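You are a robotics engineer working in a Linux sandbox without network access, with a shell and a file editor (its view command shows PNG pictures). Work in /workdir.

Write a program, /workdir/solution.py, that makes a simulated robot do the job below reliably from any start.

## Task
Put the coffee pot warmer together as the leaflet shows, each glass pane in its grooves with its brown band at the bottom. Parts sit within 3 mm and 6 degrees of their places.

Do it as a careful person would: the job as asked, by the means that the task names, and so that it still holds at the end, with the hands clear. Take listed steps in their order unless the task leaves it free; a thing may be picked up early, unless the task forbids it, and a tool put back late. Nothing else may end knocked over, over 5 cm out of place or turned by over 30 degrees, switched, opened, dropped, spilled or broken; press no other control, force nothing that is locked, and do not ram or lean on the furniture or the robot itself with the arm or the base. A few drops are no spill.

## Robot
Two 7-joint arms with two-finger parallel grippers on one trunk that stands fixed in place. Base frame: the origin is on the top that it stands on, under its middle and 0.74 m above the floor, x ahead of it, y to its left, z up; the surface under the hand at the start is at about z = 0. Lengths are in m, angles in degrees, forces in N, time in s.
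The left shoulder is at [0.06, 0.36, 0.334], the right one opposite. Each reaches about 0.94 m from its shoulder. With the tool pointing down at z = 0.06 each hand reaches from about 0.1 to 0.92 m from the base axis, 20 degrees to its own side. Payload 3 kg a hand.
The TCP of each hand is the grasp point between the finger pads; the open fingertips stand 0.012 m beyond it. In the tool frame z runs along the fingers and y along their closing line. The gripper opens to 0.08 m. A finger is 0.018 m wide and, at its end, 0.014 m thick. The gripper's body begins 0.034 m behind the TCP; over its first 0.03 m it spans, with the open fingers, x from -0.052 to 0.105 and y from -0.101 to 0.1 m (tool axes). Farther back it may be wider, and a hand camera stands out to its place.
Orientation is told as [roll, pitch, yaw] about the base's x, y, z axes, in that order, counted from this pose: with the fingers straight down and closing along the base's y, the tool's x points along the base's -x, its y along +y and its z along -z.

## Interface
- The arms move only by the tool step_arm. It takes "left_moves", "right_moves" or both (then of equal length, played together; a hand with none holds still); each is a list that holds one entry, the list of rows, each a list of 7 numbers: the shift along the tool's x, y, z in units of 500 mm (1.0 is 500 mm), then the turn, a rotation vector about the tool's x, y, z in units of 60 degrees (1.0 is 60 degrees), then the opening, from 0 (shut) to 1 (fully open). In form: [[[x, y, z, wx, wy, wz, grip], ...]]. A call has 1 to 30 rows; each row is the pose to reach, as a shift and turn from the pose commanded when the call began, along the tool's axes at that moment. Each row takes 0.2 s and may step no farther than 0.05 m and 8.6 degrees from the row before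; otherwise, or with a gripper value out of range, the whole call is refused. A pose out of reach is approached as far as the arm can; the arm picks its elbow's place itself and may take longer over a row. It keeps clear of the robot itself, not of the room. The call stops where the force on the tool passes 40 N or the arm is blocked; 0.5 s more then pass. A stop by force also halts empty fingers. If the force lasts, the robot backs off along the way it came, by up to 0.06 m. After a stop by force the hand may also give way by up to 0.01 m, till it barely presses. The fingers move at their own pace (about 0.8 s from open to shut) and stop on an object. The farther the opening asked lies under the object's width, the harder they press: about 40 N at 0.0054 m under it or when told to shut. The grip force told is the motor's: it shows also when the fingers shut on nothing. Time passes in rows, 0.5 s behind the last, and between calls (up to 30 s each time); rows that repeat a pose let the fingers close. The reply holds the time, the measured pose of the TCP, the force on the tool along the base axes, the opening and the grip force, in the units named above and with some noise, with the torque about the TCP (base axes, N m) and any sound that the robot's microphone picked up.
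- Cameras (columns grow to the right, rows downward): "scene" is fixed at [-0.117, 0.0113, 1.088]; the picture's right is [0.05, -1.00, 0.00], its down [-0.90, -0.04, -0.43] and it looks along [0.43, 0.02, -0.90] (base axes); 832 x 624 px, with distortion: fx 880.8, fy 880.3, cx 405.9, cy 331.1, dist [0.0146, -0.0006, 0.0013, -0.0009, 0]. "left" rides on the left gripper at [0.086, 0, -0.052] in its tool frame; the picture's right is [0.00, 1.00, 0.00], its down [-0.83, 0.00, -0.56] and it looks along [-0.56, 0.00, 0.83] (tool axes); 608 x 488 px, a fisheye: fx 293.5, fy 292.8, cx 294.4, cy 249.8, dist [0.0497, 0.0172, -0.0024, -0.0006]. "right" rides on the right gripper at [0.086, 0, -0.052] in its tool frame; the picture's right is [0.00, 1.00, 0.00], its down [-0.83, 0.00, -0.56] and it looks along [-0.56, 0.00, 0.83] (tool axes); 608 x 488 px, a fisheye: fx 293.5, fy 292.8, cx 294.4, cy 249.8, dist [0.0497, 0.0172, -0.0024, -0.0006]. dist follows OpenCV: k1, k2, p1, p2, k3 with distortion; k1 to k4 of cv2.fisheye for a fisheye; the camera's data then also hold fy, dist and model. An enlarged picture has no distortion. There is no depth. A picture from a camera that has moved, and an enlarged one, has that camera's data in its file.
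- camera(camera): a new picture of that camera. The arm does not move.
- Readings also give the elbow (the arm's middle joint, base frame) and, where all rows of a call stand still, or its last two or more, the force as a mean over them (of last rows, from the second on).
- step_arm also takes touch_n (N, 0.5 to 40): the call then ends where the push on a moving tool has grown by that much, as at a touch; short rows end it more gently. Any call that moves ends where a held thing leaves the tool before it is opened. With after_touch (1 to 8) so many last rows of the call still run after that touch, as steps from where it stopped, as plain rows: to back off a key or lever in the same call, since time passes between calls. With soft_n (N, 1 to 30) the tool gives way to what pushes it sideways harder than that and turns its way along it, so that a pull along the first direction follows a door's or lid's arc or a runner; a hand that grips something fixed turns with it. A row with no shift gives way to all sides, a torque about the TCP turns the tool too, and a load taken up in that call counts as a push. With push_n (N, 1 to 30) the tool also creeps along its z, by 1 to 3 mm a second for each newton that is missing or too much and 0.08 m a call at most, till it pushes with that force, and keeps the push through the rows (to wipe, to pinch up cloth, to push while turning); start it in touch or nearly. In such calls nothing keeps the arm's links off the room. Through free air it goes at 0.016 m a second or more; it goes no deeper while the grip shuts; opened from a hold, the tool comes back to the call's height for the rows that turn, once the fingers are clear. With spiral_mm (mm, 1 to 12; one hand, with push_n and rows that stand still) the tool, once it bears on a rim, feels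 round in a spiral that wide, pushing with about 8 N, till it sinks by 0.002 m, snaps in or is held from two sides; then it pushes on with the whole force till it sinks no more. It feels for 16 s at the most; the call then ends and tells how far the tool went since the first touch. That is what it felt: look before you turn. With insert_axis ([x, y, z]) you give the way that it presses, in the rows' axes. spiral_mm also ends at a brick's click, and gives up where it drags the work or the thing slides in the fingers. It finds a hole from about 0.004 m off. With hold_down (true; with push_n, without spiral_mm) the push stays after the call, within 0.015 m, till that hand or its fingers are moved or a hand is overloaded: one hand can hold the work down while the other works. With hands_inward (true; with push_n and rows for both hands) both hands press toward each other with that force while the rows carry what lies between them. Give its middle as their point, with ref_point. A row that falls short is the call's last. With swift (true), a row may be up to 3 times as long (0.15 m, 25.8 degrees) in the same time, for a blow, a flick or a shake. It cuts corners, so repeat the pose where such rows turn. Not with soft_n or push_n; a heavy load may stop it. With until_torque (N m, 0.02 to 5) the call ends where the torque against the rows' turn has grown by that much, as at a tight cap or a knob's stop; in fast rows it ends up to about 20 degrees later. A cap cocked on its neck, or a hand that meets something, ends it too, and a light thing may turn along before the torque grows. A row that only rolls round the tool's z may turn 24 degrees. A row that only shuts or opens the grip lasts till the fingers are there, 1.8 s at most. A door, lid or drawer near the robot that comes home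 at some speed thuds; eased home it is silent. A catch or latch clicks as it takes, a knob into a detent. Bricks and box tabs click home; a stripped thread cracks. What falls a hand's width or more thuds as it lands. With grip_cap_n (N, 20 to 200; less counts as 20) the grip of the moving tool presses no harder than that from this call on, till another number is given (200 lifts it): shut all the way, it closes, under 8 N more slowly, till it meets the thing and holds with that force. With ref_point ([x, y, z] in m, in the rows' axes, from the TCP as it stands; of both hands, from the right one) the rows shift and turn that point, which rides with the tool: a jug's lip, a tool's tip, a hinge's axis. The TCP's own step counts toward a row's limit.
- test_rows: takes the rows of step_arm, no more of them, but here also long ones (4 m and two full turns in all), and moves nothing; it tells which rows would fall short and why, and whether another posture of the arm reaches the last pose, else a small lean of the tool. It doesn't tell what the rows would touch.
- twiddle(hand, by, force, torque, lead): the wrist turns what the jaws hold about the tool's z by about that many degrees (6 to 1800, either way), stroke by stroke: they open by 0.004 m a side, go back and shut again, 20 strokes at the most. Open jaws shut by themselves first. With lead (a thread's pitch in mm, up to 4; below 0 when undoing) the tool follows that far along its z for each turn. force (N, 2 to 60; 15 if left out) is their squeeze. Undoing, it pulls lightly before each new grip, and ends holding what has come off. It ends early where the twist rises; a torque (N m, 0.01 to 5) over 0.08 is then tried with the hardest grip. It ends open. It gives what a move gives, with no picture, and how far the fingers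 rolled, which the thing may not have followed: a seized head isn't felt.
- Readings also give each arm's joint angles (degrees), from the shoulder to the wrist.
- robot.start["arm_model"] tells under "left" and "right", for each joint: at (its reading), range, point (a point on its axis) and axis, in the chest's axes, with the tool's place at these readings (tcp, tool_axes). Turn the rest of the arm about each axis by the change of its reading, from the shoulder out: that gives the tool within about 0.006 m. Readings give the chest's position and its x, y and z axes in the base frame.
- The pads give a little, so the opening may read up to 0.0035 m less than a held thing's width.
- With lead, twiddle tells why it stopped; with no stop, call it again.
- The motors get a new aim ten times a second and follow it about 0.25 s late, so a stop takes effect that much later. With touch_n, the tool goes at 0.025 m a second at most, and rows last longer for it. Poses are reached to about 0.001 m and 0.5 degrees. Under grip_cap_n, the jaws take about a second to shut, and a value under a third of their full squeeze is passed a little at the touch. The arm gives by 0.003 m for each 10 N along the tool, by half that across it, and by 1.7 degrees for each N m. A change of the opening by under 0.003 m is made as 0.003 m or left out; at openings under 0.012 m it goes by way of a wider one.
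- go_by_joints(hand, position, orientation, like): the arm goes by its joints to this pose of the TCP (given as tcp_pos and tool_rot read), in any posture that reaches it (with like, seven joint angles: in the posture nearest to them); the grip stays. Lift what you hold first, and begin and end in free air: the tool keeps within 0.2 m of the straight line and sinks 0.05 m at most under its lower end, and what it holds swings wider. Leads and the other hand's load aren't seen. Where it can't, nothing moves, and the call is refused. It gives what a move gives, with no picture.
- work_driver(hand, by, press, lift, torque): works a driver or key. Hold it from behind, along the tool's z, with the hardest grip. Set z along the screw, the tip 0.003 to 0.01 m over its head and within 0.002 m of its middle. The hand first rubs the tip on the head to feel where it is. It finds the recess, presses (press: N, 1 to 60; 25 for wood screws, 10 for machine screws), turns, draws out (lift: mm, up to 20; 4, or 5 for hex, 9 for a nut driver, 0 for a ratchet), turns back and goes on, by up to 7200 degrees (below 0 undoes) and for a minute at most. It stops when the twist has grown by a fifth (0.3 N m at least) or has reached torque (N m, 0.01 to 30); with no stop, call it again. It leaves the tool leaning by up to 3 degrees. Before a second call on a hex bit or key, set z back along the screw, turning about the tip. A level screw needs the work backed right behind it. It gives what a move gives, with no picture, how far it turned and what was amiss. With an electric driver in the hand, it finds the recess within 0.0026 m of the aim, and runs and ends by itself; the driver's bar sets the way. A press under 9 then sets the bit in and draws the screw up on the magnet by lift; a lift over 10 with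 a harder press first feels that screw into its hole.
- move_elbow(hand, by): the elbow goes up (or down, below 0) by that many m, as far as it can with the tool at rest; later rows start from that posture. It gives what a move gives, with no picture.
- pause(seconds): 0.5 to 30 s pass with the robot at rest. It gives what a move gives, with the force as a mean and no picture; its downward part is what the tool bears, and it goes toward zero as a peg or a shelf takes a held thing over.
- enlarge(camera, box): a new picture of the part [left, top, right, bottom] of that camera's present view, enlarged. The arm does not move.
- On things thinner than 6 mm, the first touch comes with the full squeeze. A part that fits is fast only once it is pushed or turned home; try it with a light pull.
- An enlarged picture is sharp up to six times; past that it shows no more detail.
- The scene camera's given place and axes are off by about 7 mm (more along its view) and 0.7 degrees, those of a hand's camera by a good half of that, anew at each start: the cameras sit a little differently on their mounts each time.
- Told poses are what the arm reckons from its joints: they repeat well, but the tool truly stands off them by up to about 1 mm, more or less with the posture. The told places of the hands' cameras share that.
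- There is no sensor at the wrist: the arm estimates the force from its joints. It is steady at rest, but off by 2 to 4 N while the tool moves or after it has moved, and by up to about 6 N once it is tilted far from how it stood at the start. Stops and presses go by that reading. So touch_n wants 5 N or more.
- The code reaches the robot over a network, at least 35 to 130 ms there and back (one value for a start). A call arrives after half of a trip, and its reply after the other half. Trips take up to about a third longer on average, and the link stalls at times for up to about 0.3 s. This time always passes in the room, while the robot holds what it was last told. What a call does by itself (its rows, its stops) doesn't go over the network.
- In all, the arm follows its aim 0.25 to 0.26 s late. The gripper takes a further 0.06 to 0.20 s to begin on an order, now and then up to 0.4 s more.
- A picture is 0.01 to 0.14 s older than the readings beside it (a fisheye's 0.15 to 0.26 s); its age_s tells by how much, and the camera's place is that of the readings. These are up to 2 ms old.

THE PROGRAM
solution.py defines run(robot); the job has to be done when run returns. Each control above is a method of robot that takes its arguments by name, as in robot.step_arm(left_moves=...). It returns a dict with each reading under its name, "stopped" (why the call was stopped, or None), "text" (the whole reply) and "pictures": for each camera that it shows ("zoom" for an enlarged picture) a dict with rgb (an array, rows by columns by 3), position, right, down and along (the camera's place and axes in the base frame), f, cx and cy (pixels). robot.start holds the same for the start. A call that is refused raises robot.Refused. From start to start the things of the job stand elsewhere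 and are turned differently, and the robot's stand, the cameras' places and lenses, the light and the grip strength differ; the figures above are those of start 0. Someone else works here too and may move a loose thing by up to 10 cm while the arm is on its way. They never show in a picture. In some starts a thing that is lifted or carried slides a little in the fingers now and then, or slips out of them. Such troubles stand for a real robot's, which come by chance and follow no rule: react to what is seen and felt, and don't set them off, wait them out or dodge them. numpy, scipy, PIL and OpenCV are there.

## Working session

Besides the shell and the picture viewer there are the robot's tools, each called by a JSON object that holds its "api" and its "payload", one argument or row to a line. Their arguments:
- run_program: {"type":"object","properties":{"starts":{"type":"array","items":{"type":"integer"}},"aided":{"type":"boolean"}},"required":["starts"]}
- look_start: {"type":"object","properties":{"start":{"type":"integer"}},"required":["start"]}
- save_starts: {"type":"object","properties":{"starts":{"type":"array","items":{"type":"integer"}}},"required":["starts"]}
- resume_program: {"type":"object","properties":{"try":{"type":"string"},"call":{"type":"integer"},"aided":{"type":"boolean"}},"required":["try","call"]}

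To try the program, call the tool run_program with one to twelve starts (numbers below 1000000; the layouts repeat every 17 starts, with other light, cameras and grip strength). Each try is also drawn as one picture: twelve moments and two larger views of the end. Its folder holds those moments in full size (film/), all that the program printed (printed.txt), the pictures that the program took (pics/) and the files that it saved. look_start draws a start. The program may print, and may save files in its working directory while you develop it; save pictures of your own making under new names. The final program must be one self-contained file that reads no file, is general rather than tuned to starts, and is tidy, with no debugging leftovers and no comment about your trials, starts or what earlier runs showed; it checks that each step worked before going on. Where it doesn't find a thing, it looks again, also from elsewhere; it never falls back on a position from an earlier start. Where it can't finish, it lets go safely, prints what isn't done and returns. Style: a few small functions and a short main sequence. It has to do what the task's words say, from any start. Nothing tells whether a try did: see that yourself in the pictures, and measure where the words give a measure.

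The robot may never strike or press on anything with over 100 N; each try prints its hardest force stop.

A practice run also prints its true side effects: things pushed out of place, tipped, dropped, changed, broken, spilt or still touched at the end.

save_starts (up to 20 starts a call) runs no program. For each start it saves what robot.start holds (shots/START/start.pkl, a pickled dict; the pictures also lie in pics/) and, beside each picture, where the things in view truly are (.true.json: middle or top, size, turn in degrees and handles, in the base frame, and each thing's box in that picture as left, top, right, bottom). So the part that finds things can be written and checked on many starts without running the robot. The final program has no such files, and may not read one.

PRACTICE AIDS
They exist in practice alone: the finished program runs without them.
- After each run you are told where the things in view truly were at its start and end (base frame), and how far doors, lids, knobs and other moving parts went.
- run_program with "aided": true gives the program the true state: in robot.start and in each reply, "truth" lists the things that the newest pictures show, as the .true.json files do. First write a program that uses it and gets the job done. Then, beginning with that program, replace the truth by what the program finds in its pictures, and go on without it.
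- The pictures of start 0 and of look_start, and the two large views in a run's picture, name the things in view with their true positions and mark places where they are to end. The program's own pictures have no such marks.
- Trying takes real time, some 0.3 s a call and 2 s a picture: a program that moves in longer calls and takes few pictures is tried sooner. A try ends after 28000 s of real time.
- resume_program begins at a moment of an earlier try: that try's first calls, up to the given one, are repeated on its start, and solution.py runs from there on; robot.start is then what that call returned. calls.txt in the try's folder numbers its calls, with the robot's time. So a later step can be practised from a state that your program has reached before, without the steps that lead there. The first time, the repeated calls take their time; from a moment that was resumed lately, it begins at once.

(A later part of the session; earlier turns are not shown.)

```bash
cd /workdir && cat src/3_arm.py src/4_plan.py
```

```text
# ------------------------------------------------------------------ one arm

DOWN = pose(ry=180)
HEADROOM = 126
JITTER = np.repeat((.2, .1), 3)


def subdivide(waypoints, step, turn=8):
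    poses = []
    for a, b in zip(waypoints, waypoints[1:]):
        change = twist(inv(a) @ b)
        n = int(max(norm(change[:3]) / step, norm(change[3:]) / turn)) + 1
        poses.extend(a @ pose(*np.outer(change, np.arange(1, n + 1) / n)))
    return np.array(poses)


class Arm:
    """An arm with its gripper and camera. `aim` is the commanded pose of the tool, `tool` the measured one."""

    def __init__(self, robot, side, things):
        self.robot, self.side, self.things, self.sign = robot, side, things, 1 if side == 'left' else -1
        self.model = {key: np.array(value) for key, value in robot.start['arm_model'][side].items()}
        self.chest = np.array(robot.start['chest position'])
        self.shoulder = (self.model['point'][0] + self.chest)[:2] * 1000
        self.read(robot.start)
        self.aim, self.opening = self.tool, 80
        self.lens = robot.start['pictures'][side]
        self.eye = inv(self.tool) @ camera_pose(self.lens)
        self.mount, self.table_colour = pose(), None

    def read(self, reply):
        self.tool = pose(*np.array(reply[f'{self.side}_tcp_pos']) * 1000)
        turn = Rotation.from_euler('xyz', reply[f'{self.side}_tool_rot'], degrees=True)
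        self.tool[:3, :3] = turn.as_matrix() @ DOWN[:3, :3]
        self.width = reply[f'{self.side}_gripper_width'] * 1000
        self.joints = np.array(reply[f'{self.side}_joint angles'])
        self.force = norm(reply[f'{self.side}_contact_force'])
        return reply

    def forward(self, joints):
        """The tool poses for rows of joint angles, and each joint's point and axis."""
        T, points, axes = pose(np.zeros(len(joints))), [], []
        for angle, point, axis in zip((joints - self.model['at']).T, self.model['point'], self.model['axis']):
            point = (point + self.chest) * 1000
            points.append(placed(T, point[None])[:, 0])
            axes.append(T[:, :3, :3] @ axis)
            T = T @ pose(*point, *np.outer(axis, angle)) @ pose(*-point)
        tool = pose(*(self.model['tcp'] + self.chest) * 1000)
        tool[:3, :3] = self.model['tool_axes'].T
        return T @ tool, np.stack(points, 1), np.stack(axes, 1)

    def inverse(self, poses):
        """Joint angles with the elbow on top, and how far they stay from the joints' ends."""
        poses = poses.reshape(-1, 4, 4)
        joints, free = np.tile([0., 10, 0, 125, 0, 60, 0], (len(poses), 1)), [0, 1, 3, 4, 5, 6]
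        out = poses[:, :2, 3] - self.shoulder
        joints[:, 0] = np.degrees(np.arctan2(out[:, 1], out[:, 0])) * self.model['axis'][0, 2]
        for _ in range(20):
            T, points, axes = self.forward(joints)
            miss = np.c_[(poses - T)[:, :3, 3], 5 * twist(poses @ inv(T))[:, 3:]]
            slopes = np.dstack([np.radians(np.cross(axes, T[:, None, :3, 3] - points)), 5 * axes])[:, free]
            change = np.linalg.solve(slopes @ slopes.swapaxes(1, 2) + .03 * np.eye(6), slopes @ miss[..., None])
            joints[:, free] += np.clip(change[..., 0], -30, 30)
        joints[:, 6] = (joints[:, 6] + 225) % 360 - 225
        low, high = self.model['range'].T
        margin = np.minimum(np.minimum(joints - low, high - joints).min(1), joints[:, 3] - 38)
        return joints, np.where(norm(miss, axis=1) < 1, margin, -90)

    def rows(self, poses):
        steps, last = twist(inv(self.aim) @ poses), np.zeros(3)
        for turn in steps[:, 3:]:
            turn[:] = last = min(turn, turn * (1 - 360 / (norm(turn) + 1e-9)), key=lambda w: norm(w - last))
        rows = np.c_[steps[:, :3] / 500, steps[:, 3:] / 60, np.full(len(steps), self.opening / 80)]
        return {f'{self.side}_moves': [rows.tolist()]}

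    def move(self, *waypoints, step=40, **limits):
        """Goes along straight lines; False if the tool was stopped or fell short."""
        poses = subdivide([self.aim, *waypoints], step)
        for part in np.array_split(poses, len(poses) // 30 + 1):
            stopped = self.read(self.robot.step_arm(**self.rows(part), **limits))['stopped']
            way = subdivide([self.aim, *part], .2, .2) if stopped else part[-1:]
            misses = norm(twist(inv(way) @ self.tool), axis=1)
            pressing = not stopped and self.force > 8 and misses.min() < 15
            self.aim = way[misses.argmin()] if misses.min() < 5 or pressing else self.tool
            if stopped or misses.min() >= 5:
                return False
        return True

    def held_up(self):
        return self.tool[2, 3] - self.aim[2, 3]

    def reaches(self, waypoints):
        try:
            return 'fall short' not in self.robot.test_rows(**self.rows(np.array(waypoints)))['text']
        except self.robot.Refused:
            return False

    def crowding(self, poses):
        """From 0 to 1: how near the wrist is to the other arm's shoulder."""
        wrist = poses[:, :2, 3] - 180 * poses[:, :2, 2]
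        return np.clip((300 - norm(wrist - self.shoulder * (1, -1), axis=1)) / 100, 0, 1)

    def drawn_in(self, T):
        """The pose moved high up and to a radius at which the arm can swing round freely."""
        out = T[:2, 3] - self.shoulder
        return pose(*out * (np.clip(norm(out), 330, 430) / norm(out) - 1), max(300 - T[2, 3], 0)) @ T

    def travel(self, goal):
        """Takes the empty hand over the things to the goal."""
        return self.move(*self.route(self.aim, goal, hand_points(self.width), self.things.values()), goal)

    def swing(self, goal):
        """Goes high above the table by the joints, ending with the elbow on top."""
        via = goal
        if norm((goal - self.aim)[:3, 3]) > 30:
            via = self.drawn_in(goal)
            self.travel(self.drawn_in(self.aim))
        if self.tool[2, 3] < 230:
            return False
        turn = Rotation.from_matrix((via @ DOWN)[:3, :3]).as_euler('xyz', degrees=True)
        try:
            self.read(self.robot.go_by_joints(hand=self.side, position=(via[:3, 3] / 1000).tolist(),
                                              orientation=turn.tolist(), like=self.inverse(via)[0][0].tolist()))
        except self.robot.Refused:
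            return False
        self.aim = via if norm(twist(inv(via) @ self.tool)) < 5 else self.tool
        return self.aim is goal or self.aim is via and self.move(goal)

    def park(self):
        spot = pose(-40, 735 * self.sign, 340, rz=105 * self.sign) @ DOWN
        if norm(twist(inv(spot) @ self.tool)) > 5 and not self.swing(spot):
            self.travel(spot)

    def turn_aside(self):
        """Turns the hand about the plumb line, toward the middle of the wrist's range."""
        turn = 75 * np.sign(self.model['range'][6].mean() - self.joints[6])
        self.move(pose(*self.aim[:3, 3], rz=turn) @ pose(*-self.aim[:3, 3]) @ self.aim)

    def route(self, start, goal, points, things):
        """Waypoints from above the start to above the goal, round the shoulder and with the points
        (tool frame) over the things."""
        share, ends = np.linspace(0, 1, 41)[:, None], np.array([start, goal])
        out, joints = ends[:, :2, 3] - self.shoulder, self.inverse(ends)[0]
        polar = np.c_[np.arctan2(out[:, 1], out[:, 0]), norm(out, axis=1), ends[:, 2, 3]]
        bearing, radius, height = (polar[0] + share * (polar[1] - polar[0])).T
        radius += (420 - radius) * np.sin(np.pi * share[:, 0]) * min(np.ptp(bearing) ** 2, 1)
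        way = self.forward(joints[0] + share * (joints[1] - joints[0]))[0]
        way[:, :3, 3] = np.c_[self.shoulder + radius[:, None] * np.c_[np.cos(bearing), np.sin(bearing)], height]
        way[[0, -1]] = ends
        swept = placed(way, points)
        needed = maximum_filter1d(np.max([0 * height, *[thing.lift_over(swept) for thing in things]], 0), 9)
        wanted = np.maximum(HEADROOM * (1 - self.crowding(way)), 30) - swept[..., 2].min(1)
        return raised(way, np.maximum(needed, wanted))[::4]

    def grip(self, opening):
        """Moves the fingers and waits till they stand still."""
        self.opening = opening
        for _ in range(4):
            before = self.width
            self.read(self.robot.step_arm(**self.rows(np.array([self.aim] * 2))))
            if abs(self.width - before) < .5:
                break

    def raise_elbow(self):
        if abs(self.joints[2]) > 20:
            with suppress(self.robot.Refused):
                self.read(self.robot.move_elbow(hand=self.side, by=.2))

    def look(self, points):
        """A sharp picture that frames the points, as far as the lens takes them in."""
        self.read(self.robot.pause(seconds=.5))
        drift = twist(inv(self.aim) @ self.tool)
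        self.aim = self.aim @ pose(*drift - np.clip(drift / 2, -JITTER, JITTER))
        p = placed(inv(self.tool @ self.eye @ self.mount), points)
        across = norm(p[:, :2], axis=1, keepdims=True) + 1e-9
        angle = np.minimum(np.arctan2(across, p[:, 2:]), 1)
        uv = p[:, :2] / across * angle * (1 + self.lens['dist'][0] * angle ** 2) * self.lens['f']
        uv = np.clip(uv, -195, 195) + (self.lens['cx'], self.lens['cy'])
        middle, half = (uv.min(0) + uv.max(0)) / 2, np.maximum(np.ptp(uv, axis=0) / 2 + 12, 70)
        middle = np.clip(middle, half, self.lens['rgb'].shape[1::-1] - half)
        frame = [*map(int, middle - half), *map(int, middle + half)]
        view = View(self.robot.enlarge(camera=self.side, box=frame)['pictures']['zoom'], self)
        if self.table_colour is None:
            self.table_colour = np.median(view.rgb.reshape(-1, 3), 0) + 4
        return view


# ------------------------------------------------------------------ choosing a grasp

LEANS = (0, 12, -12, 24, 35, 45, 55, -24, -35)
KEEP_OUT = make_robot(16)


@dataclass(eq=False)
class Step:
    """A step of the leaflet: where the part goes on the base and how it may be held."""
    part: str
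    goal: np.ndarray
    depth: float      # from where the part begins to enter down to its seat
    width: float      # of the part between the fingers
    opening: float
    holds: list       # x and y of the fingers on the part, and the height of their tips
    guide: str = 'base'
    drop: float = 0   # it is let go this far above its seat
    leans: tuple = LEANS
    skews: tuple = (0,)   # by which the closing fingers may turn the part
    rest: np.ndarray = field(default_factory=pose)   # the part's pose in which the holds are told


def holds_along(reach, tips):
    return [(x * reach, 0, tip) for tip in tips for x in sorted(np.linspace(-1, 1, 11), key=abs)]


PANE = dict(depth=70, width=4, opening=17, holds=[(x, 0, tip) for tip in (51, 56) for x in (0, 12, -12, 25, -25)])
BAR = dict(width=5, opening=28, guide='frame', skews=(0, 13, -13, 25, -25, 40, -40))
STEPS = [
    Step('cup', pose(z=10.4), 3.6, 46, 59, [(0, 0, 2.2), (0, 0, 5.3)], leans=LEANS[:5]),
    Step('tealight', pose(z=14.4), 8, 38, 51, [(0, 0, 2.2), (0, 0, 8.5)], 'cup', drop=1, leans=LEANS[:5]),
    Step('chimney', pose(z=14), 14.5, 52.8, 66, [(0, 0, 28)], 'cup', leans=LEANS[:5]),
    Step('long pane 1', pose(0, 45, 14), **PANE),
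    Step('long pane 2', pose(0, -45, 14), **PANE),
    Step('short pane 1', pose(65, 0, 14, rz=90), **PANE),
    Step('short pane 2', pose(-65, 0, 14, rz=90), **PANE),
    Step('frame', pose(z=84), 9.2, 19, 32, [(x, 45.5, 2.5) for x in (0, 20, -20)], leans=LEANS[:5]),
    Step('long bar', pose(z=90), 10, holds=holds_along(62, (3, 9)), **BAR),
    Step('short bar', pose(z=90, rz=90), 18, holds=holds_along(42, (3, 9)), **BAR)]


@dataclass(eq=False)
class Plan:
    """The tool takes the part at part.at @ spin @ grasp and sets it down at goal @ grasp."""
    cost: float
    arm: Arm
    spin: np.ndarray
    grasp: np.ndarray
    goal: np.ndarray


def grasps(step, flips):
    """Tool poses in the part's frame, how the closing fingers turn the part, and a cost for each."""
    hold, flip, lean, skew = grid(np.arange(len(step.holds)), flips, step.leans, step.skews).T
    holds = np.array(step.holds)[hold]
    (x, y, tip), sin, cos = holds.T, np.sin(np.radians(lean)), np.cos(np.radians(lean))
    tools = inv(step.rest) @ pose(x, y, tip + 12 * cos + 9 * abs(sin), rz=flip) @ pose(3 * sin, ry=lean) @ DOWN
    from_camera = np.maximum(x * np.where(flip, 1, -1), 0)
    costs = norm((holds - holds[0]) / (12, 12, 5), axis=1) + abs(lean) / 5 + abs(skew) / 4 + from_camera / 5
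    return tools, pose(x, y, rz=skew) @ pose(-x, -y), costs


def strain(arms, tools, points, things):
    """For each arm and tool pose, a cost for nearness to things and to the joints' ends; inf if it won't do."""
    poses = tools.reshape(-1, 4, 4)
    margins = np.array([arm.inverse(np.r_[poses, raised(poses, 115)])[1].reshape(2, -1).min(0) for arm in arms])
    crowding = np.array([arm.crowding(poses) for arm in arms])
    costs = np.where(margins > 3, 25 / np.clip(margins, 1, 30) + 4 * crowding, np.inf)
    usable = np.isfinite(costs).any(0)
    hand = placed(poses[usable], points)
    intruding = sum((thing.distance(hand) < 4).sum(-1) for thing in KEEP_OUT)
    costs[:, usable] += np.where(intruding < 60, 4 * intruding ** .5, np.inf)
    for weight, least, floor, group in ((15, 4, 4, points[:, 2] < -30), (5, 1.2, 0, points[:, 2] >= -30)):
        room = np.minimum(clearance(hand[:, group], things), 15) * (hand[:, group, 2].min(1) > floor)
        costs[:, usable] += np.where(room > least, weight / (room + .1), np.inf)
    return costs.reshape(len(arms), *tools.shape[:-2])


def plans(arms, step, part, goal, things):
    """Yields the ways to take the part among the things and to set it at the goal, best first."""
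    spins = pose(rz=np.arange(0, 360, 15 if part.tubes else 180))
    all_grasps = grasps(step, (0,) if part.tubes else (0, 180))
    order, points, found = np.argsort(all_grasps[2], kind='stable'), hand_points(step.opening), []
    shut = hand_points(step.width)
    open_and_shut = np.r_[points, shut[shut[:, 2] > -20]]
    for batch in np.array_split(order, len(order) * len(spins) // 200 + 1):
        tools, skews, costs = (values[batch] for values in all_grasps)
        turns = spins @ skews[:, None]
        jammed = (skews[:, None, 0, 1] != 0) & (clearance(placed(part.at @ turns, part.edges[:, :3]), things) < 2)
        taking = np.where(jammed, np.inf, strain(arms, part.at @ turns @ tools[:, None], points, things))
        if np.isfinite(taking).any():
            setting = strain(arms, raised(goal, step.drop) @ spins @ tools[:, None], open_and_shut, things)
            total = costs[:, None] + taking + setting.min(2, keepdims=True)
            found += [Plan(total[a, g, s], arms[a], turns[g, s], tools[g], goal @ spins[setting[a, g].argmin()])
                      for a, g, s in np.argwhere(np.isfinite(total))]
        found.sort(key=lambda plan: plan.cost)
        while found and found[0].cost < costs[-1] + 6:
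            yield found.pop(0)
    yield from found


def least_cost(options):
    return min([plan.cost for plan in islice(options, 1)], default=np.inf)
```

```bash
cd /workdir && cat src/5_job.py; cat dev/build.sh dev/debug_tail.py dev/topple_tail.py dev/rep.py dev/brief.sh
```

```text
# ------------------------------------------------------------------ the job

TABLE = grid(np.arange(-20, 620, 3.), np.arange(-620, 570, 3.))
STATIONS = [(310, 390), (310, 130), (310, -130), (310, -390)]
SPARE_STATIONS = [(240, 0), (400, -230), (400, 230), (340, -500), (340, 480)]
FOUND, SURE = .42, .57
ATTEMPTS = 4
MEETING = pose(400, 0, 230, rz=(0, 30, -30))
TOPPLING = [step.part for step in STEPS if step.part not in ('cup', 'tealight', 'frame')]
NUDGES = [(0, 0), (0, 0), (.8, 0), (-.8, 0), (0, .6), (0, -.6), (1.6, 0), (-1.6, 0), (2.4, 0), (-2.4, 0)]


class Bench:
    """What is known about the things on the table, and the looks that keep it fresh."""

    def __init__(self, robot):
        self.fixtures, self.shapes = make_robot(), make_things()
        self.things, self.fitted, self.calibrated = {}, {}, False
        self.arms = [Arm(robot, side, self.things) for side in ('left', 'right')]

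    def obstacles(self, *skipped):
        return [thing for thing in self.things.values() if thing not in skipped]

    def others(self, *skipped):
        return self.fixtures + self.obstacles(*skipped)

    def use(self, arm):
        for other in self.arms:
            if other is not arm:
                other.park()

    def overlook(self, x, y):
        arm = self.arms[0 if y > 200 else 1]
        self.use(arm)
        if arm.swing(pose(x + 44, y, 350, ry=34) @ DOWN) and arm.opening < 80:
            arm.grip(80)
        return arm.look(grid((x - 270, x + 270), (y - 270, y + 270), (0,)))

    def survey(self):
        """Finds all that is not yet fitted, looking from further places while something is missing."""
        views = [self.overlook(*spot) for spot in STATIONS]
        for name in self.shapes:
            self.things.pop(name, None)
        if self.fitted:
            self.find_again(views)
        for spot in [*SPARE_STATIONS, None]:
            for name in self.shapes:
                if name not in self.things and (name == 'base' or 'base' in self.things):
                    self.find(name, views, SURE if spot else FOUND)
            missing = [name for name in self.shapes if name not in self.things]
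            if not missing or spot is None:
                return missing
            views.append(self.overlook(*spot))

    def find(self, name, views, least):
        thing, area = self.shapes[name], TABLE
        if name == 'leaflet':
            area = area[(area[:, 0] > 380) & (abs(area[:, 1]) < 400)]
        others = [other for other in self.others() if 'pane' not in name or other.name != 'pane stand']
        at, support = search(thing.put(pose(z=6 * ('pane' in name))), views, others, area)
        stand = self.things.get('bar stand')
        if name.endswith('bar') and stand and stand.distance(at[:3, 3]) < 5:
            near = area[norm(area - at[:2, 3], axis=1) < 40]
            at, support = search(thing.put(pose(z=7)), views, self.others(stand), near)
        if support < .72 and name in TOPPLING:
            at, support = max((at, support), search(thing.put(thing.on_side()), views, others, area), key=itemgetter(1))
        if support < least:
            return
        self.relocate(thing, at)
        panes = [thing for name, thing in self.things.items() if 'pane' in name]
        if len(panes) == 4 and 'pane stand' not in self.things:
            self.things['pane stand'] = make_pane_stand(panes)
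        if not self.calibrated:
            self.calibrated = all([self.calibrate(arm, thing) for arm in self.arms[::-1]])

    def assembly(self):
        """The base with the flat parts on it as one thing, and the things round it."""
        base = self.shapes['base']
        parts = [self.shapes[name].put(at) for name, at in self.fitted.items() if not self.shapes[name].tubes]
        edges = [np.c_[part.points(), part.edges[:, 3:] @ part.at[:3, :3].T] for part in parts]
        boxes = [np.sort(placed(part.at, corners), 0) for part in parts for corners in part.boxes]
        return (Thing('base', [base.edges, *edges], [*base.boxes, *boxes], at=base.at),
                [thing for thing in self.others(base) if thing.name not in self.fitted])

    def find_again(self, views, *held):
        """Looks for the base, with all that is on it, round its last place."""
        whole, others = self.assembly()
        area = TABLE[norm(TABLE - whole.at[:2, 3], axis=1) < 125]
        at, support = search(whole.put(pose()), views, [*others, *held], area)
        if support < FOUND:
            raise Trouble('the base is not found again')
        self.relocate(self.shapes['base'], at @ pose(rz=180 * (at[:3, 0] @ whole.at[:3, 0] < 0)))

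    def relocate(self, thing, at):
        """Notes the thing's new pose; the base and what is fitted on it move as one."""
        thing.at, self.things[thing.name] = at, thing
        if thing.name in self.fitted or thing.name == 'base':
            base = at @ inv(self.fitted.get(thing.name, pose()))
            for name, on_base in [('base', pose()), *self.fitted.items()]:
                self.things[name] = self.shapes[name]
                self.things[name].at = base @ on_base

    def fit_on(self, part, at):
        """Notes that the part now belongs to the base, at that pose on it."""
        self.fitted[part.name] = at
        self.relocate(self.things['base'], self.things['base'].at)

    def calibrate(self, arm, base):
        """Finds how the camera sits on the hand by looking at the base with the wrist turned."""
        self.use(arm)
        out, views = base.at[:2, 3] - arm.shoulder, []
        over = arm.shoulder + out * max(1, 380 / norm(out))
        for turn in (-60, 20, 90, 160):
            if arm.swing(pose(*over, 240, rz=np.degrees(np.arctan2(out[1], out[0])) - arm.sign * turn) @ DOWN):
                views.append(arm.look(base.points()))
        for reach in ((15, 15, 12, 0, 0, 2), (3, 3, 3, 0, 0, 0)):
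            fits = [(view, *settle(base, view, [], reach, (3, 3, 5, .5, .5, 2))) for view in views]
            fits = [(view, at) for view, at, support in fits if support > FOUND]
            if len(fits) < 2:
                raise Trouble('the base was not seen well enough to set up the cameras')
            error, base.at = mount_error(*zip(*fits))
            arm.mount = arm.mount @ error
        return True

    def track(self, thing, view, *held, least=FOUND):
        """Refines the pose of a thing that stands where it was last seen; False if it does not."""
        glazed = thing.name == 'base' and sum('pane' in name for name in self.fitted) == 4
        model, others = self.assembly() if glazed else (thing, self.others(thing))
        at, support = settle(model, view, [*others, *held], thing.freedoms(6, 0, 0, 3, 1), thing.freedoms(3, .7, .1, 3, .3))
        if support > least:
            self.relocate(thing, at)
        return support > least


class Job:
    """The moves of the assembly. Between `take` and `release` one arm holds `part` at `held` in its tool frame."""

    def __init__(self, robot):
        self.bench = Bench(robot)
        self.arm = self.step = self.part = self.taken = self.held = self.origin = None

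    def goal(self, step):
        bench = self.bench
        if step.guide == 'base':
            return bench.things['base'].at @ step.goal
        nominal = next(other.goal for other in STEPS if other.part == step.guide)
        return bench.things[step.guide].at @ inv(nominal) @ step.goal

    def scene_at(self, step):
        """The things as they will stand when the step is due."""
        earlier = {other.part: other.goal for other in STEPS[:STEPS.index(step)]}
        return [thing.put(self.bench.things['base'].at @ earlier[thing.name]) if thing.name in earlier else thing
                for thing in self.bench.obstacles() if thing.name != step.part]

    def direct_plans(self, step, part):
        arms = [arm for arm in self.bench.arms if not self.part or arm is not self.arm]
        return plans(arms, step, part, self.bench.things['base'].at @ step.goal, self.scene_at(step))

    def choose(self, part, options, opening):
        """The first plan that the arm can follow to its end, and the way to the part."""
        bench, hand, failed = self.bench, hand_points(opening), []
        for plan in options:
            arm, start, end = plan.arm, part.at @ plan.spin @ plan.grasp, plan.goal @ plan.grasp
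            if any(other is arm and norm(twist(inv(tried) @ start)) < 17 for other, tried in failed):
                continue
            load = np.r_[hand, placed(inv(plan.grasp), part.edges[:, :3])]
            if not self.part:
                bench.use(arm)
            way = arm.route(arm.aim, start, hand, bench.obstacles())
            if arm.reaches([*way, start, *arm.route(start, end, load, bench.obstacles(part)), end]):
                return plan, way
            failed.append((arm, start))
            if len(failed) > 20:
                break
        return None, None

    def take(self, step, part, options):
        """Picks the part up by one of the plans and gives that plan; None if none will do."""
        plan, way = self.choose(part, options, step.opening)
        if plan is None:
            return None
        arm, grasp = plan.arm, plan.spin @ plan.grasp
        arm.opening = step.opening
        if not arm.move(*way):
            raise Trouble(f'the hand did not get above the {part.name}')
        for height in (part.points()[:, 2].max() + 22 - (part.at @ grasp)[2, 3], 0):
            if not self.bench.track(part, arm.look(part.points())):
                raise Trouble(f'the {part.name} is no longer where it was')
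            if not arm.move(raised(part.at @ grasp, height), touch_n=12):
                raise Trouble(f'the hand was stopped on its way down to the {part.name}')
        arm.grip(0)
        if not max(step.width - 4.5, .8) < arm.width < step.width + 2:
            arm.grip(step.opening)
            raise Trouble(f'the fingers did not close on the {part.name}')
        if self.part:
            self.origin = level(self.origin, 0)
            self.withdraw()
        else:
            self.origin = part.at @ plan.spin if part.lies() else level(part.at @ plan.spin, part.at[2, 3])
        self.arm, self.step, self.part = arm, step, self.bench.things.pop(part.name)
        self.taken = self.held = inv(plan.grasp)
        self.bring(raised(arm.aim, 16), step=8)
        return plan

    def bring(self, *waypoints, **limits):
        """Moves the held part; False if it was stopped."""
        arrived = self.arm.move(*waypoints, **limits)
        if self.arm.width < self.step.width * .4:
            self.part = None
            raise Trouble(f'the {self.step.part} slipped out of the fingers')
        return arrived

    def carry(self, goal):
        arm = self.arm
        load = np.r_[hand_points(arm.width), placed(self.held, self.part.edges[:, :3])]
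        if not self.bring(*arm.route(arm.aim, goal @ inv(self.held), load, self.bench.obstacles())):
            raise Trouble(f'the hand was stopped while it carried the {self.part.name}')

    def look_past_load(self, points):
        return self.arm.look(np.r_[points, self.load().points(), self.load().points() - (0, 0, 15)])

    def see_hold(self, view):
        """How the part sits in the fingers."""
        at, support = find_in_fingers(self.part.put(self.arm.tool @ self.taken), view)
        if support < FOUND - .1:
            raise Trouble(f'the {self.part.name} is not seen in the fingers')
        return inv(self.arm.tool) @ at

    def load(self):
        return self.part.put(self.arm.tool @ self.held)

    def mate(self):
        return self.bench.things['frame' if self.step.guide == 'frame' else 'base']

    def present(self, spin):
        """Holds the part high over its place, so far aside that it and the base both show, and measures them."""
        offset = self.step.goal[:3, 3] * (1, 1, 0)
        beside = inv(self.step.goal) @ pose(*offset * 26 / max(norm(offset), 1)) @ self.step.goal
        for _ in range(3):
            self.carry(self.goal(self.step) @ beside @ spin @ pose(y=-.6 * inv(self.taken)[1, 3]))
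            view = self.look_past_load(self.mate().points())
            self.held = self.see_hold(view)
            if self.bench.track(self.mate(), view, self.load()):
                return
            self.bring(raised(self.arm.aim, 110))
            view = self.look_past_load(self.mate().at[:3, 3] + grid((-200, 200), (-200, 200), (0,)))
            self.bench.find_again([view], self.load())
        raise Trouble('the base is no longer where it was')

    def insert(self, spin):
        """Measures the held part at its entry and lowers it; each time it is held up, it tries a little aside."""
        arm, step = self.arm, self.step
        seat = lambda: self.goal(step) @ spin @ inv(self.held)
        for nudge in NUDGES:
            self.present(spin)
            self.bring(raised(seat(), arm.aim[2, 3] - seat()[2, 3]))
            self.bring(raised(seat(), step.depth + 5), touch_n=12)
            view = self.look_past_load(self.mate().points())
            held = self.see_hold(view)
            if self.load().offset(arm.tool @ held) > 1.5:
                self.held = held
            self.bench.track(self.mate(), view, self.load(), least=SURE)
            aim = pose(*(self.goal(step) @ spin)[:2, :2] @ nudge) @ seat()
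            if self.lower(aim):
                return
            self.bring(raised(aim, step.depth + 5), step=8)
        raise Trouble(f'the {step.part} does not go into its place')

    def lower(self, seat):
        """Lowers the tool stage by stage; False if it is held up on the way or meets no seat."""
        arm, depth, drop = self.arm, self.step.depth, self.step.drop
        for height, limits in ((depth + 1.5, dict(step=2)), (depth - 2.5, dict(step=1.5)),
                               (min(depth - 2.5, drop + 4), dict(step=4, touch_n=12))):
            if not self.bring(raised(seat, height), **limits) or arm.held_up() > .95:
                return False
        for height in [drop] if drop else (-1, -2.5, -4.5):
            if not self.bring(raised(seat, height), step=1.5) or arm.held_up() > .6:
                break
        return abs(arm.tool[2, 3] - seat[2, 3] - drop) < min(depth / 2, 3.2)

    def release(self):
        arm, self.part = self.arm, None
        arm.grip(self.step.opening)
        arm.move(raised(arm.aim, 20), step=10)
        arm.move(raised(arm.aim, 30))
        arm.raise_elbow()

    def fit_part(self, step):
        bench = self.bench
        part = bench.things[step.part]
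        plan = self.hand_over(step, part) if part.lies() and part.boxes else self.take(step, part, self.direct_plans(step, part))
        if plan is None and not self.part and self.set_aside(step):
            plan = self.take(step, part, self.direct_plans(step, part))
        if plan is None:
            raise Trouble(f'the {part.name} cannot be reached')
        self.insert(inv(bench.things['base'].at @ step.goal) @ plan.goal)
        self.release()
        self.verify(step, part)

    def verify(self, step, part):
        """Checks that the part sits in its place, looking at a flat one from the side."""
        bench, arm = self.bench, self.arm
        for from_side in (not part.tubes, True):
            if from_side:
                arm.turn_aside()
            view = arm.look(np.r_[part.put(self.goal(step)).points(), self.mate().points()])
            bench.track(self.mate(), view, part.put(self.goal(step)), least=SURE)
            part.at = self.goal(step)
            at, support = settle(part, view, bench.others(), (4, 4, 0, 0, 0, 0), (2, 2, 1, 1, 1, .01 if part.tubes else 1))
            if support > FOUND and (abs(twist(inv(part.at) @ at)) < (4.5, 4.5, 2.2, 3, 3, 4)).all():
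                return bench.fit_on(part, level(inv(bench.things['base'].at) @ at, step.goal[2, 3]))
        raise Trouble(f'the {part.name} is not seen in its place')

    def free_spots(self, part):
        """Poses on the table with room round them, the roomiest first."""
        base = self.bench.things['base'].at[:3, 3]
        spots = grid(np.arange(150, 480, 15), np.arange(-450, 460, 15), (10,))
        room = clearance(spots[:, None], self.bench.others(part))
        spots = spots[np.argsort(norm(spots - base, axis=1) / 8 - np.minimum(room, 120))]
        for _ in range(10):
            for yaw in (0,) if part.tubes else (0, 90, 45, -45):
                at = pose(*spots[0, :2], rz=yaw)
                if clearance(part.put(at).points(), self.bench.others(part)) > 30:
                    yield at
            spots = spots[norm(spots - spots[0], axis=1) > 60]

    def set_down(self, spot):
        """Stands the held part on the spot and lets go."""
        part = self.part
        self.carry(spot)
        with suppress(Trouble):
            self.held = self.see_hold(self.look_past_load(spot[None, :3, 3]))
        if self.bring(raised(spot, 5) @ inv(self.held), touch_n=12):
            self.bring(raised(spot, -.5) @ inv(self.held), step=1.5)
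        self.release()
        self.bench.relocate(part, spot)

    def set_aside(self, step):
        """Moves a part from where it cannot be taken to its place to a spot from where it can."""
        bench = self.bench
        part, loose = bench.things[step.part], replace(step, leans=LEANS)
        ways_to = lambda spot: plans(bench.arms, loose, part, spot, bench.obstacles(part))
        if part.sway or part.lies() and part.boxes or not any(ways_to(raised(part.at, 100))):
            return False
        spots = (spot for spot in self.free_spots(part) if least_cost(self.direct_plans(step, part.put(spot))) < 16)
        plan = self.take(step, part, chain.from_iterable(map(ways_to, islice(spots, 3))))
        if plan:
            self.set_down(plan.goal)
            if not bench.track(part, self.arm.look(part.points())):
                raise Trouble(f'the {part.name} is not seen where it was set down')
        return bool(plan)

    def hand_over(self, step, part):
        """One hand takes a plate that lies flat by its long edges and holds it upright for the other to take."""
        bench, (x, _, z) = self.bench, part.boxes[0][1]
        if part.sway:
            band_down(part, self.overview(part))
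        edgewise = replace(step, rest=part.on_side(), holds=[(x - 10, -z / 2, .4)], width=z, opening=min(z + 20, 80),
                           leans=(0,), skews=(0,))
        plan = self.take(edgewise, part, merge(*[plans(bench.arms, edgewise, part, spot, bench.obstacles(part))
                                                 for spot in MEETING], key=lambda plan: plan.cost))
        if plan:
            self.carry(plan.goal)
            bench.relocate(part, self.load().at)
            bench.relocate(make_hand(self.arm.width), self.arm.tool)
            return self.take(step, part, self.direct_plans(replace(step, skews=(0,)), part))

    def overview(self, part):
        return self.bench.overlook(*part.points().mean(0)[:2])

    def withdraw(self):
        """The giving hand opens and draws back."""
        self.bench.things.pop('hand')
        self.arm.grip(self.step.opening)
        self.arm.move(self.arm.aim @ pose(z=-90))
        self.arm.park()

    def let_go(self):
        """Sets a held part down where it came from, or else on whatever is under it."""
        with suppress(Trouble):
            if self.part:
                self.bench.use(self.arm)
                for name in ('hand', self.part.name):
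                    self.bench.things.pop(name, None)
                self.set_down(self.origin)
        if self.part:
            self.arm.move(raised(self.arm.aim, 12 - self.arm.aim[2, 3]), touch_n=10)
            self.release()

    def assemble(self):
        bench = self.bench
        missing = bench.survey()
        todo = [step for step in STEPS if step.part not in bench.fitted]
        if 'base' in missing or todo[0].part in missing:
            raise Trouble(f'not found: {", ".join(missing)}')
        awkward = [step for step in todo if step.part not in missing
                   and least_cost(self.direct_plans(step, bench.things[step.part])) > 22]
        for step in todo:
            awkward = [later for later in awkward if later.part not in bench.fitted and not self.set_aside(later)]
            if step.part in missing:
                raise Trouble(f'not found: {step.part}')
            self.fit_part(step)


def run(robot):
    job, troubles = Job(robot), Counter()
    for arm in job.bench.arms:
        arm.move(raised(arm.aim, 370 - arm.aim[2, 3]))
    while len(job.bench.fitted) < len(STEPS) and troubles[len(job.bench.fitted)] < ATTEMPTS:
        try:
            job.assemble()
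        except (Trouble, robot.Refused) as trouble:
            print(trouble)
            troubles[len(job.bench.fitted)] += 1
            job.let_go()
    job.bench.use(None)
    left = [step.part for step in STEPS if step.part not in job.bench.fitted]
    print(f'Not done: {", ".join(left)}' if left else 'The warmer is put together.')
#!/bin/sh
# usage: build.sh [final]
cd /workdir; if [ "$1" = final ]; then cat src/[0-9]_*.py > solution.py; else cat src/[0-9]_*.py dev/debug_tail.py > solution.py; fi; python -m py_compile solution.py && wc -l solution.py


# ---- debugging (dev only)
import pickle as _pk, time as _tm, traceback as _tb
np.set_printoptions(suppress=True, linewidth=200, precision=2)
_L = open('log.txt', 'w', buffering=1); _N = [0]; _S = {'truth': None, 'time': 0, 'calls': 0}
def _log(*a): print(f"[{_S['time']:.0f}s c{_S['calls']}]", *a, file=_L)
class _Rob:
    def __init__(s, r): s._r, s.start, s.Refused = r, r.start, r.Refused
    def __getattr__(s, n):
        def f(**k):
            _S['calls'] += 1
            try: o = getattr(s._r, n)(**k)
            except s._r.Refused as e: _log('REFUSED', n, str(e)[:150]); raise
            _S['time'] = o.get('time', _S['time']); _S['pic'] = o.get('pictures'); _S['last'] = o if 'left_tcp_pos' in o else _S.get('last')
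            if o.get('truth'):
                _S['truth'] = o['truth']; held = _S.get('held', '?')
                for t in o['truth']:
                    if 'pane' in t['name'] and 'stand' not in t['name']: continue
                    c = np.array(t['centre']) * 1000; old = _S.setdefault('pos', {}).get(t['name']); _S['pos'][t['name']] = c
                    if old is not None and norm(c - old) > 3 and held not in t['name'] and norm(c - old - (0, 0, 16)) > 3: _log('NOTE moved', t['name'], old, c - old, 'tilt', t['tilt'], 'yaw', t['yaw'])
            if o.get('stopped'): _log('STOP', n, o['stopped'], '|', [l for l in o['text'].split('\n') if 'sound' in l or 'heard' in l])
            elif any(w in o['text'] for w in ('sound', 'heard', 'thud', 'click')): _log('SOUND', [l for l in o['text'].split('\n') if any(w in l for w in ('sound', 'heard', 'thud', 'click'))])
            if n == 'test_rows' and 'fall short' in o['text']: _log('test:', o['text'][:170].replace('\n', ' '))
            return o
        return f
_look = Arm.look
def _look2(self, points):
    v = _look(self, points); _N[0] += 1; v.n = _N[0]; o = _S['last']
    _pk.dump({'pic': _S['pic']['zoom'], 'truth': _S['truth'], 'last': {k: x for k, x in o.items() if k != 'pictures'}, 'mount': self.mount, 'table': self.table_colour, 'side': self.side, 'tool': self.tool, 'width': self.width}, open(f'v{v.n:03d}.pkl', 'wb'))
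    return v
Arm.look = _look2
_KEY = {'pane stand': 'pane stand', 'base': 'warmer base', 'frame': 'crown', 'leaflet': 'leaflet', 'bar stand': 'bar stand', 'long pane': 'orange', 'short pane': 'green', 'cup': 'candle cup', 'tealight': 'tealight', 'long bar': 'long brass', 'short bar': 'short brass', 'chimney': 'chimney'}
def _err(t, at):
    c = [o for o in _S['truth'] or [] if _KEY[t.name.rstrip(' 12')] in o['name']]
    if not c: return ''
    mid = placed(at, np.array([[0, 0, t.edges[:, 2].max() / 2]]))[0]
    o = min(c, key=lambda o: norm(np.array(o['centre']) * 1000 - mid))
    return f"err{(mid - np.array(o['centre']) * 1000).round(1)} tilt{o['tilt']}"
_F = []
def _wrap(name):
    f = globals()[name]
    def g(thing, view, *a):
        others = a[0] if a and name != 'find_in_fingers' else []
        _S['depth'] = _S.get('depth', 0) + 1
        try: at, s = f(thing, view, *a)
        finally: _S['depth'] -= 1
        if _S['depth'] == 0:
            v = view[-1] if isinstance(view, list) else view
            _log(f'  v{v.n} {name} {thing.name} {s:.2f} d{twist(inv(thing.at) @ at)}' if name != 'search' else f'  search {thing.name} {s:.2f} at{twist(at)[[0, 1, 2, 5]]}', _err(thing, at))
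            if name != 'search': _F.append((v.n, thing.name, thing.at.copy(), at, s, [(o.name, o.at.copy()) for o in others], v.arm.mount, ())); _pk.dump(_F, open('fits.pkl', 'wb'))
        return at, s
    globals()[name] = g
for _n in ('settle', 'fit', 'search', 'find_in_fingers'): _wrap(_n)
def _trace(cls, name, show):
    f = getattr(cls, name)
    def g(self, *a, **k):
        r = f(self, *a, **k); m = show(self, r, *a, **k)
        if m: _log(m)
        return r
    setattr(cls, name, g)
_trace(Arm, 'grip', lambda s, r, o: f"grip {s.side} {o} -> {s.width:.1f} F{_S['last'][s.side + '_grasp_force']} at{s.tool[:3, 3]}")
_trace(Arm, 'move', lambda s, r, *w, **k: (not r or k.get('step', 40) < 5) and f"    move {r} z{s.aim[2, 3]:.1f} off{s.tool[:3, 3] - s.aim[:3, 3]} goal{s.tool[:3, 3] - w[-1][:3, 3] if not r else ''} F{_S['last'][s.side + '_contact_force']} w{s.width:.1f}" + ('' if r else f' q{s.joints}'))
_trace(Bench, 'calibrate', lambda s, r, arm, b: f'mount {arm.side} {twist(arm.mount)}')
_trace(Job, 'bring', lambda s, r, *a, **k: _S.update(held=_KEY[s.step.part.rstrip(' 12')]))
_trace(Arm, 'raise_elbow', lambda s, r: f'elbow {s.joints}')
_trace(Job, 'see_hold', lambda s, r, v, *a: norm(twist(inv(s.held) @ r)[[0, 2, 4]]) > 2.5 and f"NOTE hold {s.part.name} v{v.n} {twist(inv(s.held) @ r)[[0, 2, 4]]} {_err(s.part, s.arm.tool @ r)}")
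_trace(Job, 'set_aside', lambda s, r, st: 'pane' not in st.part and f'NOTE aside {st.part} {r}')
_pr = Job.present
def _pr2(s, spin):
    _S['n', s.step.part] = _S.get(('n', s.step.part), 0) + 1
    if _S['n', s.step.part] > 1: _log('NOTE retry', s.step.part)
    _pr(s, spin)
Job.present = _pr2
_trace(Job, 'take', lambda s, r, st, p, o: f"TOOK {p.name} {r and (r.arm.side, round(r.cost, 1), twist(r.spin)[5].round(), twist(r.grasp @ DOWN))}")
_trace(Job, 'verify', lambda s, r, st, p: f"FITTED {st.part} {twist(inv(st.goal) @ s.bench.fitted[st.part])}")
_ti = Trouble.__init__
def _ti2(self, *a): _log('TROUBLE', *a); _ti(self, *a)
Trouble.__init__ = _ti2
_run = run
def run(robot):
    t0 = _tm.time()
    try: _run(_Rob(robot))
    except Exception: _log(_tb.format_exc()); raise
    finally: _log(f'real {_tm.time() - t0:.0f}s cpu {_tm.process_time():.0f}s')

# ---- practice set-up: lay some parts on their sides (dev only)
def _topple(robot):
    job = Job(robot); bench = job.bench
    for arm in bench.arms: arm.move(raised(arm.aim, 370 - arm.aim[2, 3]))
    bench.survey()
    for name in ('long pane 1', 'short bar', 'short pane 1', 'long bar', 'chimney'):
        step = next(s for s in STEPS if s.part == name); part = bench.things[name]
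        try:
            spots = grid(np.arange(130, 480, 15), np.arange(-480, 490, 15), (10,))
            room = clearance(spots[:, None], bench.others(part)); spot = spots[room.argmax()]
            at = pose(*spot[:2], rz=(spot[0] * 7 + spot[1] * 3) % 180)
            loose = replace(step, leans=LEANS if part.tubes else (0, 12, -12, 24, -24, 35))
            goal = at @ pose(z=4) @ part.on_side() @ pose(z=-23) if part.tubes else at @ pose(0, 25 * (part.sway > 0), 6) @ pose(rx=10 if part.sway else 24)
            plan = job.take(step, part, plans(bench.arms, loose, part, goal, bench.obstacles(part)))
            if plan is None: continue
            job.carry(plan.goal); job.bring(plan.goal @ inv(job.held), touch_n=12); job.release()
            bench.relocate(part, at @ part.on_side() @ pose(z=-part.edges[:, 2].max() / 2))
            job.arm.look(part.points())
        except Trouble: job.let_go()
    bench.use(None)
def run(robot): _topple(_Rob(robot))
"""replay helpers"""
import sys,re; B=sys.argv[1:]; sys.argv=['x']
exec(open('/workdir/dev/show.py').read().split("if __name__")[0])
def mounts(run):
    m={}
    for f in sorted(glob.glob(run+'/v*.pkl'))[12:40]:
        d=pickle.load(open(f,'rb'));m[d['side']]=d['mount']
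    return m
def views_of(run,ns):
    m=mounts(run);out=[]
    for n in ns:
        v=vload(run,n);v.arm.mount=m.get(v.d['side'],v.arm.mount);v.n=n;out.append(v)
    return out
def true_pose(o): return pose(*np.array(o['centre'][:2])*1000,o['foot_top_z'][0]*1000,rz=o['yaw'])
#!/bin/sh
# brief.sh RUNNO : notable lines of each log
for d in /workdir/runs/$(printf %03d $1)_*; do echo "== $(basename $d) $(tail -1 $d/log.txt)"; grep -E "TROUBLE|STOP|REFUSED|SOUND|move False|NOTE|Error" $d/log.txt | sed 's/the force on the tool changed.*/touch/' | cut -c1-${2:-150} | head -${3:-14}; done
```

```bash
cd /workdir && export OMP_NUM_THREADS=1 && cat dev/ed.py dev/show.py dev/t_search.py && ls runs | tail -20 && grep -n "TOOK\|TROUBLE" runs/019_start84/log.txt | cut -c1-200
```

```text
def sub(p,*pairs):
    s=open(p).read()
    for a,b in pairs:
        assert s.count(a)==1,(p,a,s.count(a))
        s=s.replace(a,b)
    open(p,'w').write(s)
def between(p,a,b,new):
    s=open(p).read();i=s.index(a);j=s.index(b,i+1) if b else len(s)
    open(p,'w').write(s[:i]+new+s[j:])
"""show.py run vN [vN..] : overlays of the logged fits"""
import sys; sys.path.insert(0,'/workdir/dev')
exec(open('/workdir/dev/off.py').read())
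def vload(run,n):
    d=pickle.load(open(f'{run}/v{n:03d}.pkl','rb'))
    a=FakeArm();a.tool,a.width,a.mount,a.table_colour=d['tool'],d['width'],d['mount'],d['table']
    v=View(d['pic'],a);v.raw=d['pic']['rgb'];v.d=d
    return v
def rdir(r): return glob.glob(f'/workdir/runs/{int(r):03d}_*')[0] if str(r).isdigit() else glob.glob(f'/workdir/runs/{int(r.split(":")[0]):03d}_start{r.split(":")[1]}')[0]
SH=make_things()
if __name__=='__main__':
    run=rdir(sys.argv[1]);F=pickle.load(open(run+'/fits.pkl','rb'));files=[]
    for a in sys.argv[2:]:
        raw=a.endswith('r');n=int(a.rstrip('r'));v=vload(run,n);fs={f[1]:f for f in F if f[0]==n and f[1] in SH}
        im=cv2.resize(v.raw[...,::-1],None,fx=2,fy=2,interpolation=cv2.INTER_CUBIC)
        if not raw:
          for f in fs.values():
            v.arm.mount=f[6];t=SH[f[1]].put(f[3]);others=[SH[k].put(at) for k,at in f[5] if k in SH]
            e=visible_edges(t,v,others)
            if len(e):
                uv=v.project(placed(t.at,e[:,:3]))[0];w=v.edge_points(e,t.at,.15)[2]
                for p,ww in zip(uv,w): cv2.circle(im,tuple(((p+.5)*2*16-8).astype(int)),24,(0,255,0) if ww>.4 else (0,0,255),-1,cv2.LINE_AA,4)
            sp=placed(t.at,t.spots)
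            for p,c,s in zip(v.project(sp)[0],v.colour_vote(sp,t.colour),v.sees(sp,others,-3)): cv2.circle(im,tuple((p*2).astype(int)),9,(255,255,0) if c>0 else (255,0,255),2 if s else 1)
        cv2.putText(im,f'v{n}',(10,40),0,1.3,(0,255,255),2)
        files.append(f'/workdir/tmp/s{len(files)}.png');cv2.imwrite(files[-1],im)
    k=len(files);sheet('/workdir/tmp/show.png',files,1 if k==1 else 2 if k<=4 else 3,1200 if k==1 else 800 if k<=4 else 600)
exec(open('/workdir/dev/off.py').read())
for s in map(int,sys.argv[1:]):
    arms={};t0=time.time();views=[load(f'{sdir(s)}/survey{k}.pkl',arms) for k in range(4)];truth=all_truth(s)
    things=make_things();area=grid(np.arange(-20,620,3.),np.arange(-620,570,3.));known=make_robot();out=[]
    for n,t in things.items():
        t1=time.time()
        if t.sway: t.at=pose(z=6)
        t.at,sup=search(t,views,known,area[(area[:,0]>380)&(abs(area[:,1])<400)] if n=='leaflet' else area)
        if n=='base':
            for h,a in arms.items():
                cv=[load(f'{sdir(s)}/cal_{h}{k}.pkl',arms) for k in range(3) if os.path.exists(f'{sdir(s)}/cal_{h}{k}.pkl')]
                f=[settle(t,v,[],(15,15,12,0,0,2),(3,3,5,.5,.5,2)) for v in cv]
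                m,at=mount_error(cv,np.array([x[0] for x in f]));f0=f;a.mount=a.mount@m
                f=[settle(t.put(at),v,[],(2,2,2,0,0,0),(3,3,5,.5,.5,2)) for v in cv];m2,at=mount_error(cv,np.array([x[0] for x in f]));a.mount=a.mount@m2;_=f[0][0];su=np.ptp([twist(x[0]) for x in f],axis=0)
                if min(x[1] for x in f0+f)<.6 or su[:3].max()>.6: print(h,len(cv),np.array([x[1] for x in f]),su,twist(m),truth_err(t.put(at),truth))
            t.at=at
        if n=='short pane 2': known.append(make_pane_stand([things[k] for k in things if 'pane' in k]))
        known.append(t);e=truth_err(t,truth)
        out.append(f'{n[:10]}:{sup:.2f}'+(f'/{norm(e[:3]):.1f}' if e is not None else '/?')+f'/{time.time()-t1:.0f}s'+('!!!!' if e is not None and norm(e[:3])>5 else ''))
    print(s,' '.join(o for o in out if '!' in o and 'leaf' not in o or float(o.split(':')[1][:4])<.58),f'{time.time()-t0:.0f}s',flush=True)
    sheet(f'/workdir/tmp/s{s}.png',[overlay(v,list(things.values())) for v in views],2,900)
017_start65
017_start66
017_start67
017_start71
017_start74
017_start77
018_start78
018_start79
018_start80
018_start81
018_start82
018_start83
018_start84
018_start85
018_start86
018_start87
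018_start88
018_start89
019_start79
019_start84
41:[291s c111] TOOK long pane 1 ('right', np.float64(4.6), np.float64(0.0), array([  0.,   0.,  63.,   0.,  -0., 180.]))
47:[342s c135] TOOK short bar ('left', np.float64(14.1), np.float64(0.0), array([-25.82,   0.  ,  22.61, -18.82,   0.  , 179.01]))
53:[388s c159] TOOK short pane 1 ('right', np.float64(11.8), np.float64(180.0), array([  1.22,  -0.  ,  65.62,  37.42,  -0.  , 176.07]))
59:[436s c182] TOOK long bar ('left', np.float64(7.5), np.float64(0.0), array([-24.8,   0. ,  21. ,   0. ,  -0. , 180. ]))
66:[484s c207] TOOK chimney ('right', np.float64(19.7), np.float64(75.0), array([ 2.46,  0.  , 42.26,  0.  , 55.  ,  0.  ]))
```

```bash
cd /workdir && export OMP_NUM_THREADS=1 && grep -n "v0*[0-9]* settle\|TOOK" runs/019_start79/log.txt | cut -c1-120 | tail -22; ls runs/019_start79/*.pkl | tail -3; python dev/show.py 19:84 20r 26r 23r 29r
```

```text
9:[75s c42]   v8 settle base 0.75 d[ 0.25 -0.06 -0.04 -0.   -0.03  0.04] err[ 0.2 -0.5 -5. ] tilt0
11:[108s c59]   v9 settle base 0.81 d[ 3.93 -6.01  0.58  0.2  -0.14  0.25] err[ 6.3  3.2 -4.4] tilt0
12:[108s c59]   v10 settle base 0.76 d[-4.67 -3.44  0.68 -0.06 -0.24  0.28] err[ 3.6 -5.5 -4.3] tilt0
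13:[108s c59]   v11 settle base 0.75 d[-4.25  4.95  0.56 -0.27  0.01  0.29] err[-5.  -5.  -4.4] tilt0
14:[108s c59]   v12 settle base 0.77 d[ 3.44  7.13  0.42 -0.05  0.36  0.2 ] err[-7.   3.  -4.6] tilt0
15:[108s c59]   v9 settle base 0.81 d[-0.05  0.07 -0.   -0.03  0.02 -0.  ] err[-0.4  0.6 -5. ] tilt0
16:[108s c59]   v10 settle base 0.76 d[ 0.   -0.14  0.11  0.05  0.02  0.02] err[-0.1  0.6 -4.9] tilt0
17:[108s c59]   v11 settle base 0.75 d[ 0.01  0.15  0.    0.01 -0.01  0.04] err[-0.4  0.6 -5. ] tilt0
18:[108s c59]   v12 settle base 0.77 d[-0.04 -0.05 -0.12  0.03  0.09 -0.05] err[-0.2  0.6 -5.1] tilt0
35:[145s c63]   v13 settle long pane 1 0.86 d[ 0.47  2.69 -0.08  1.06  0.02  0.37] err[-0.3  0.5 -0.2] tilt0
36:[149s c66]   v14 settle long pane 1 0.82 d[-0.02 -0.45  0.06 -0.61 -0.03  0.3 ] err[-0.3  0.4 -0.1] tilt0
38:[155s c70] TOOK long pane 1 ('left', np.float64(4.8), np.float64(180.0), array([ 0.,  0., 63.,  0., -0.,  0.]))
41:[169s c79] TOOK short bar None
42:[217s c87]   v16 settle short pane 1 0.64 d[-0.28 -1.42 -0.11 -0.52 -0.07  0.62] err[-0.3  0.6 -0.2] tilt0
43:[221s c90]   v17 settle short pane 1 0.73 d[ 0.31  0.54  0.36  0.47  0.01 -0.46] err[-0.2  0.2  0.1] tilt0
45:[227s c94] TOOK short pane 1 ('right', np.float64(9.3), np.float64(180.0), array([ 0.62,  0.  , 64.61,  0.  , 12.  , 
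48:[265s c111]   v19 settle long bar 0.68 d[ 1.18  1.52 -0.41  0.01  0.13  0.25] err[-0.3  0.6 -0.7] tilt0
49:[268s c114]   v20 settle long bar 0.67 d[-0.86 -0.3  -0.46 -0.2   0.22  0.08] err[-0.2 -0.3 -1.1] tilt0
51:[273s c118] TOOK long bar ('left', np.float64(9.6), np.float64(180.0), array([ 0.,  0., 21.,  0., -0.,  0.]))
54:[314s c135]   v22 settle chimney 0.82 d[-1.07  0.83  0.55  0.    0.01 -0.  ] err[-0.6 -0.4 -0.1] tilt0
55:[316s c138]   v23 settle chimney 0.80 d[ 0.03 -0.08  0.03  0.    0.01 -0.  ] err[-0.6 -0.5 -0. ] tilt0
57:[322s c142] TOOK chimney ('right', np.float64(17.6), np.float64(180.0), array([ 2.46,  0.  , 42.26,  0.  , 55.  ,  0.
runs/019_start79/v022.pkl
runs/019_start79/v023.pkl
runs/019_start79/v024.pkl
```

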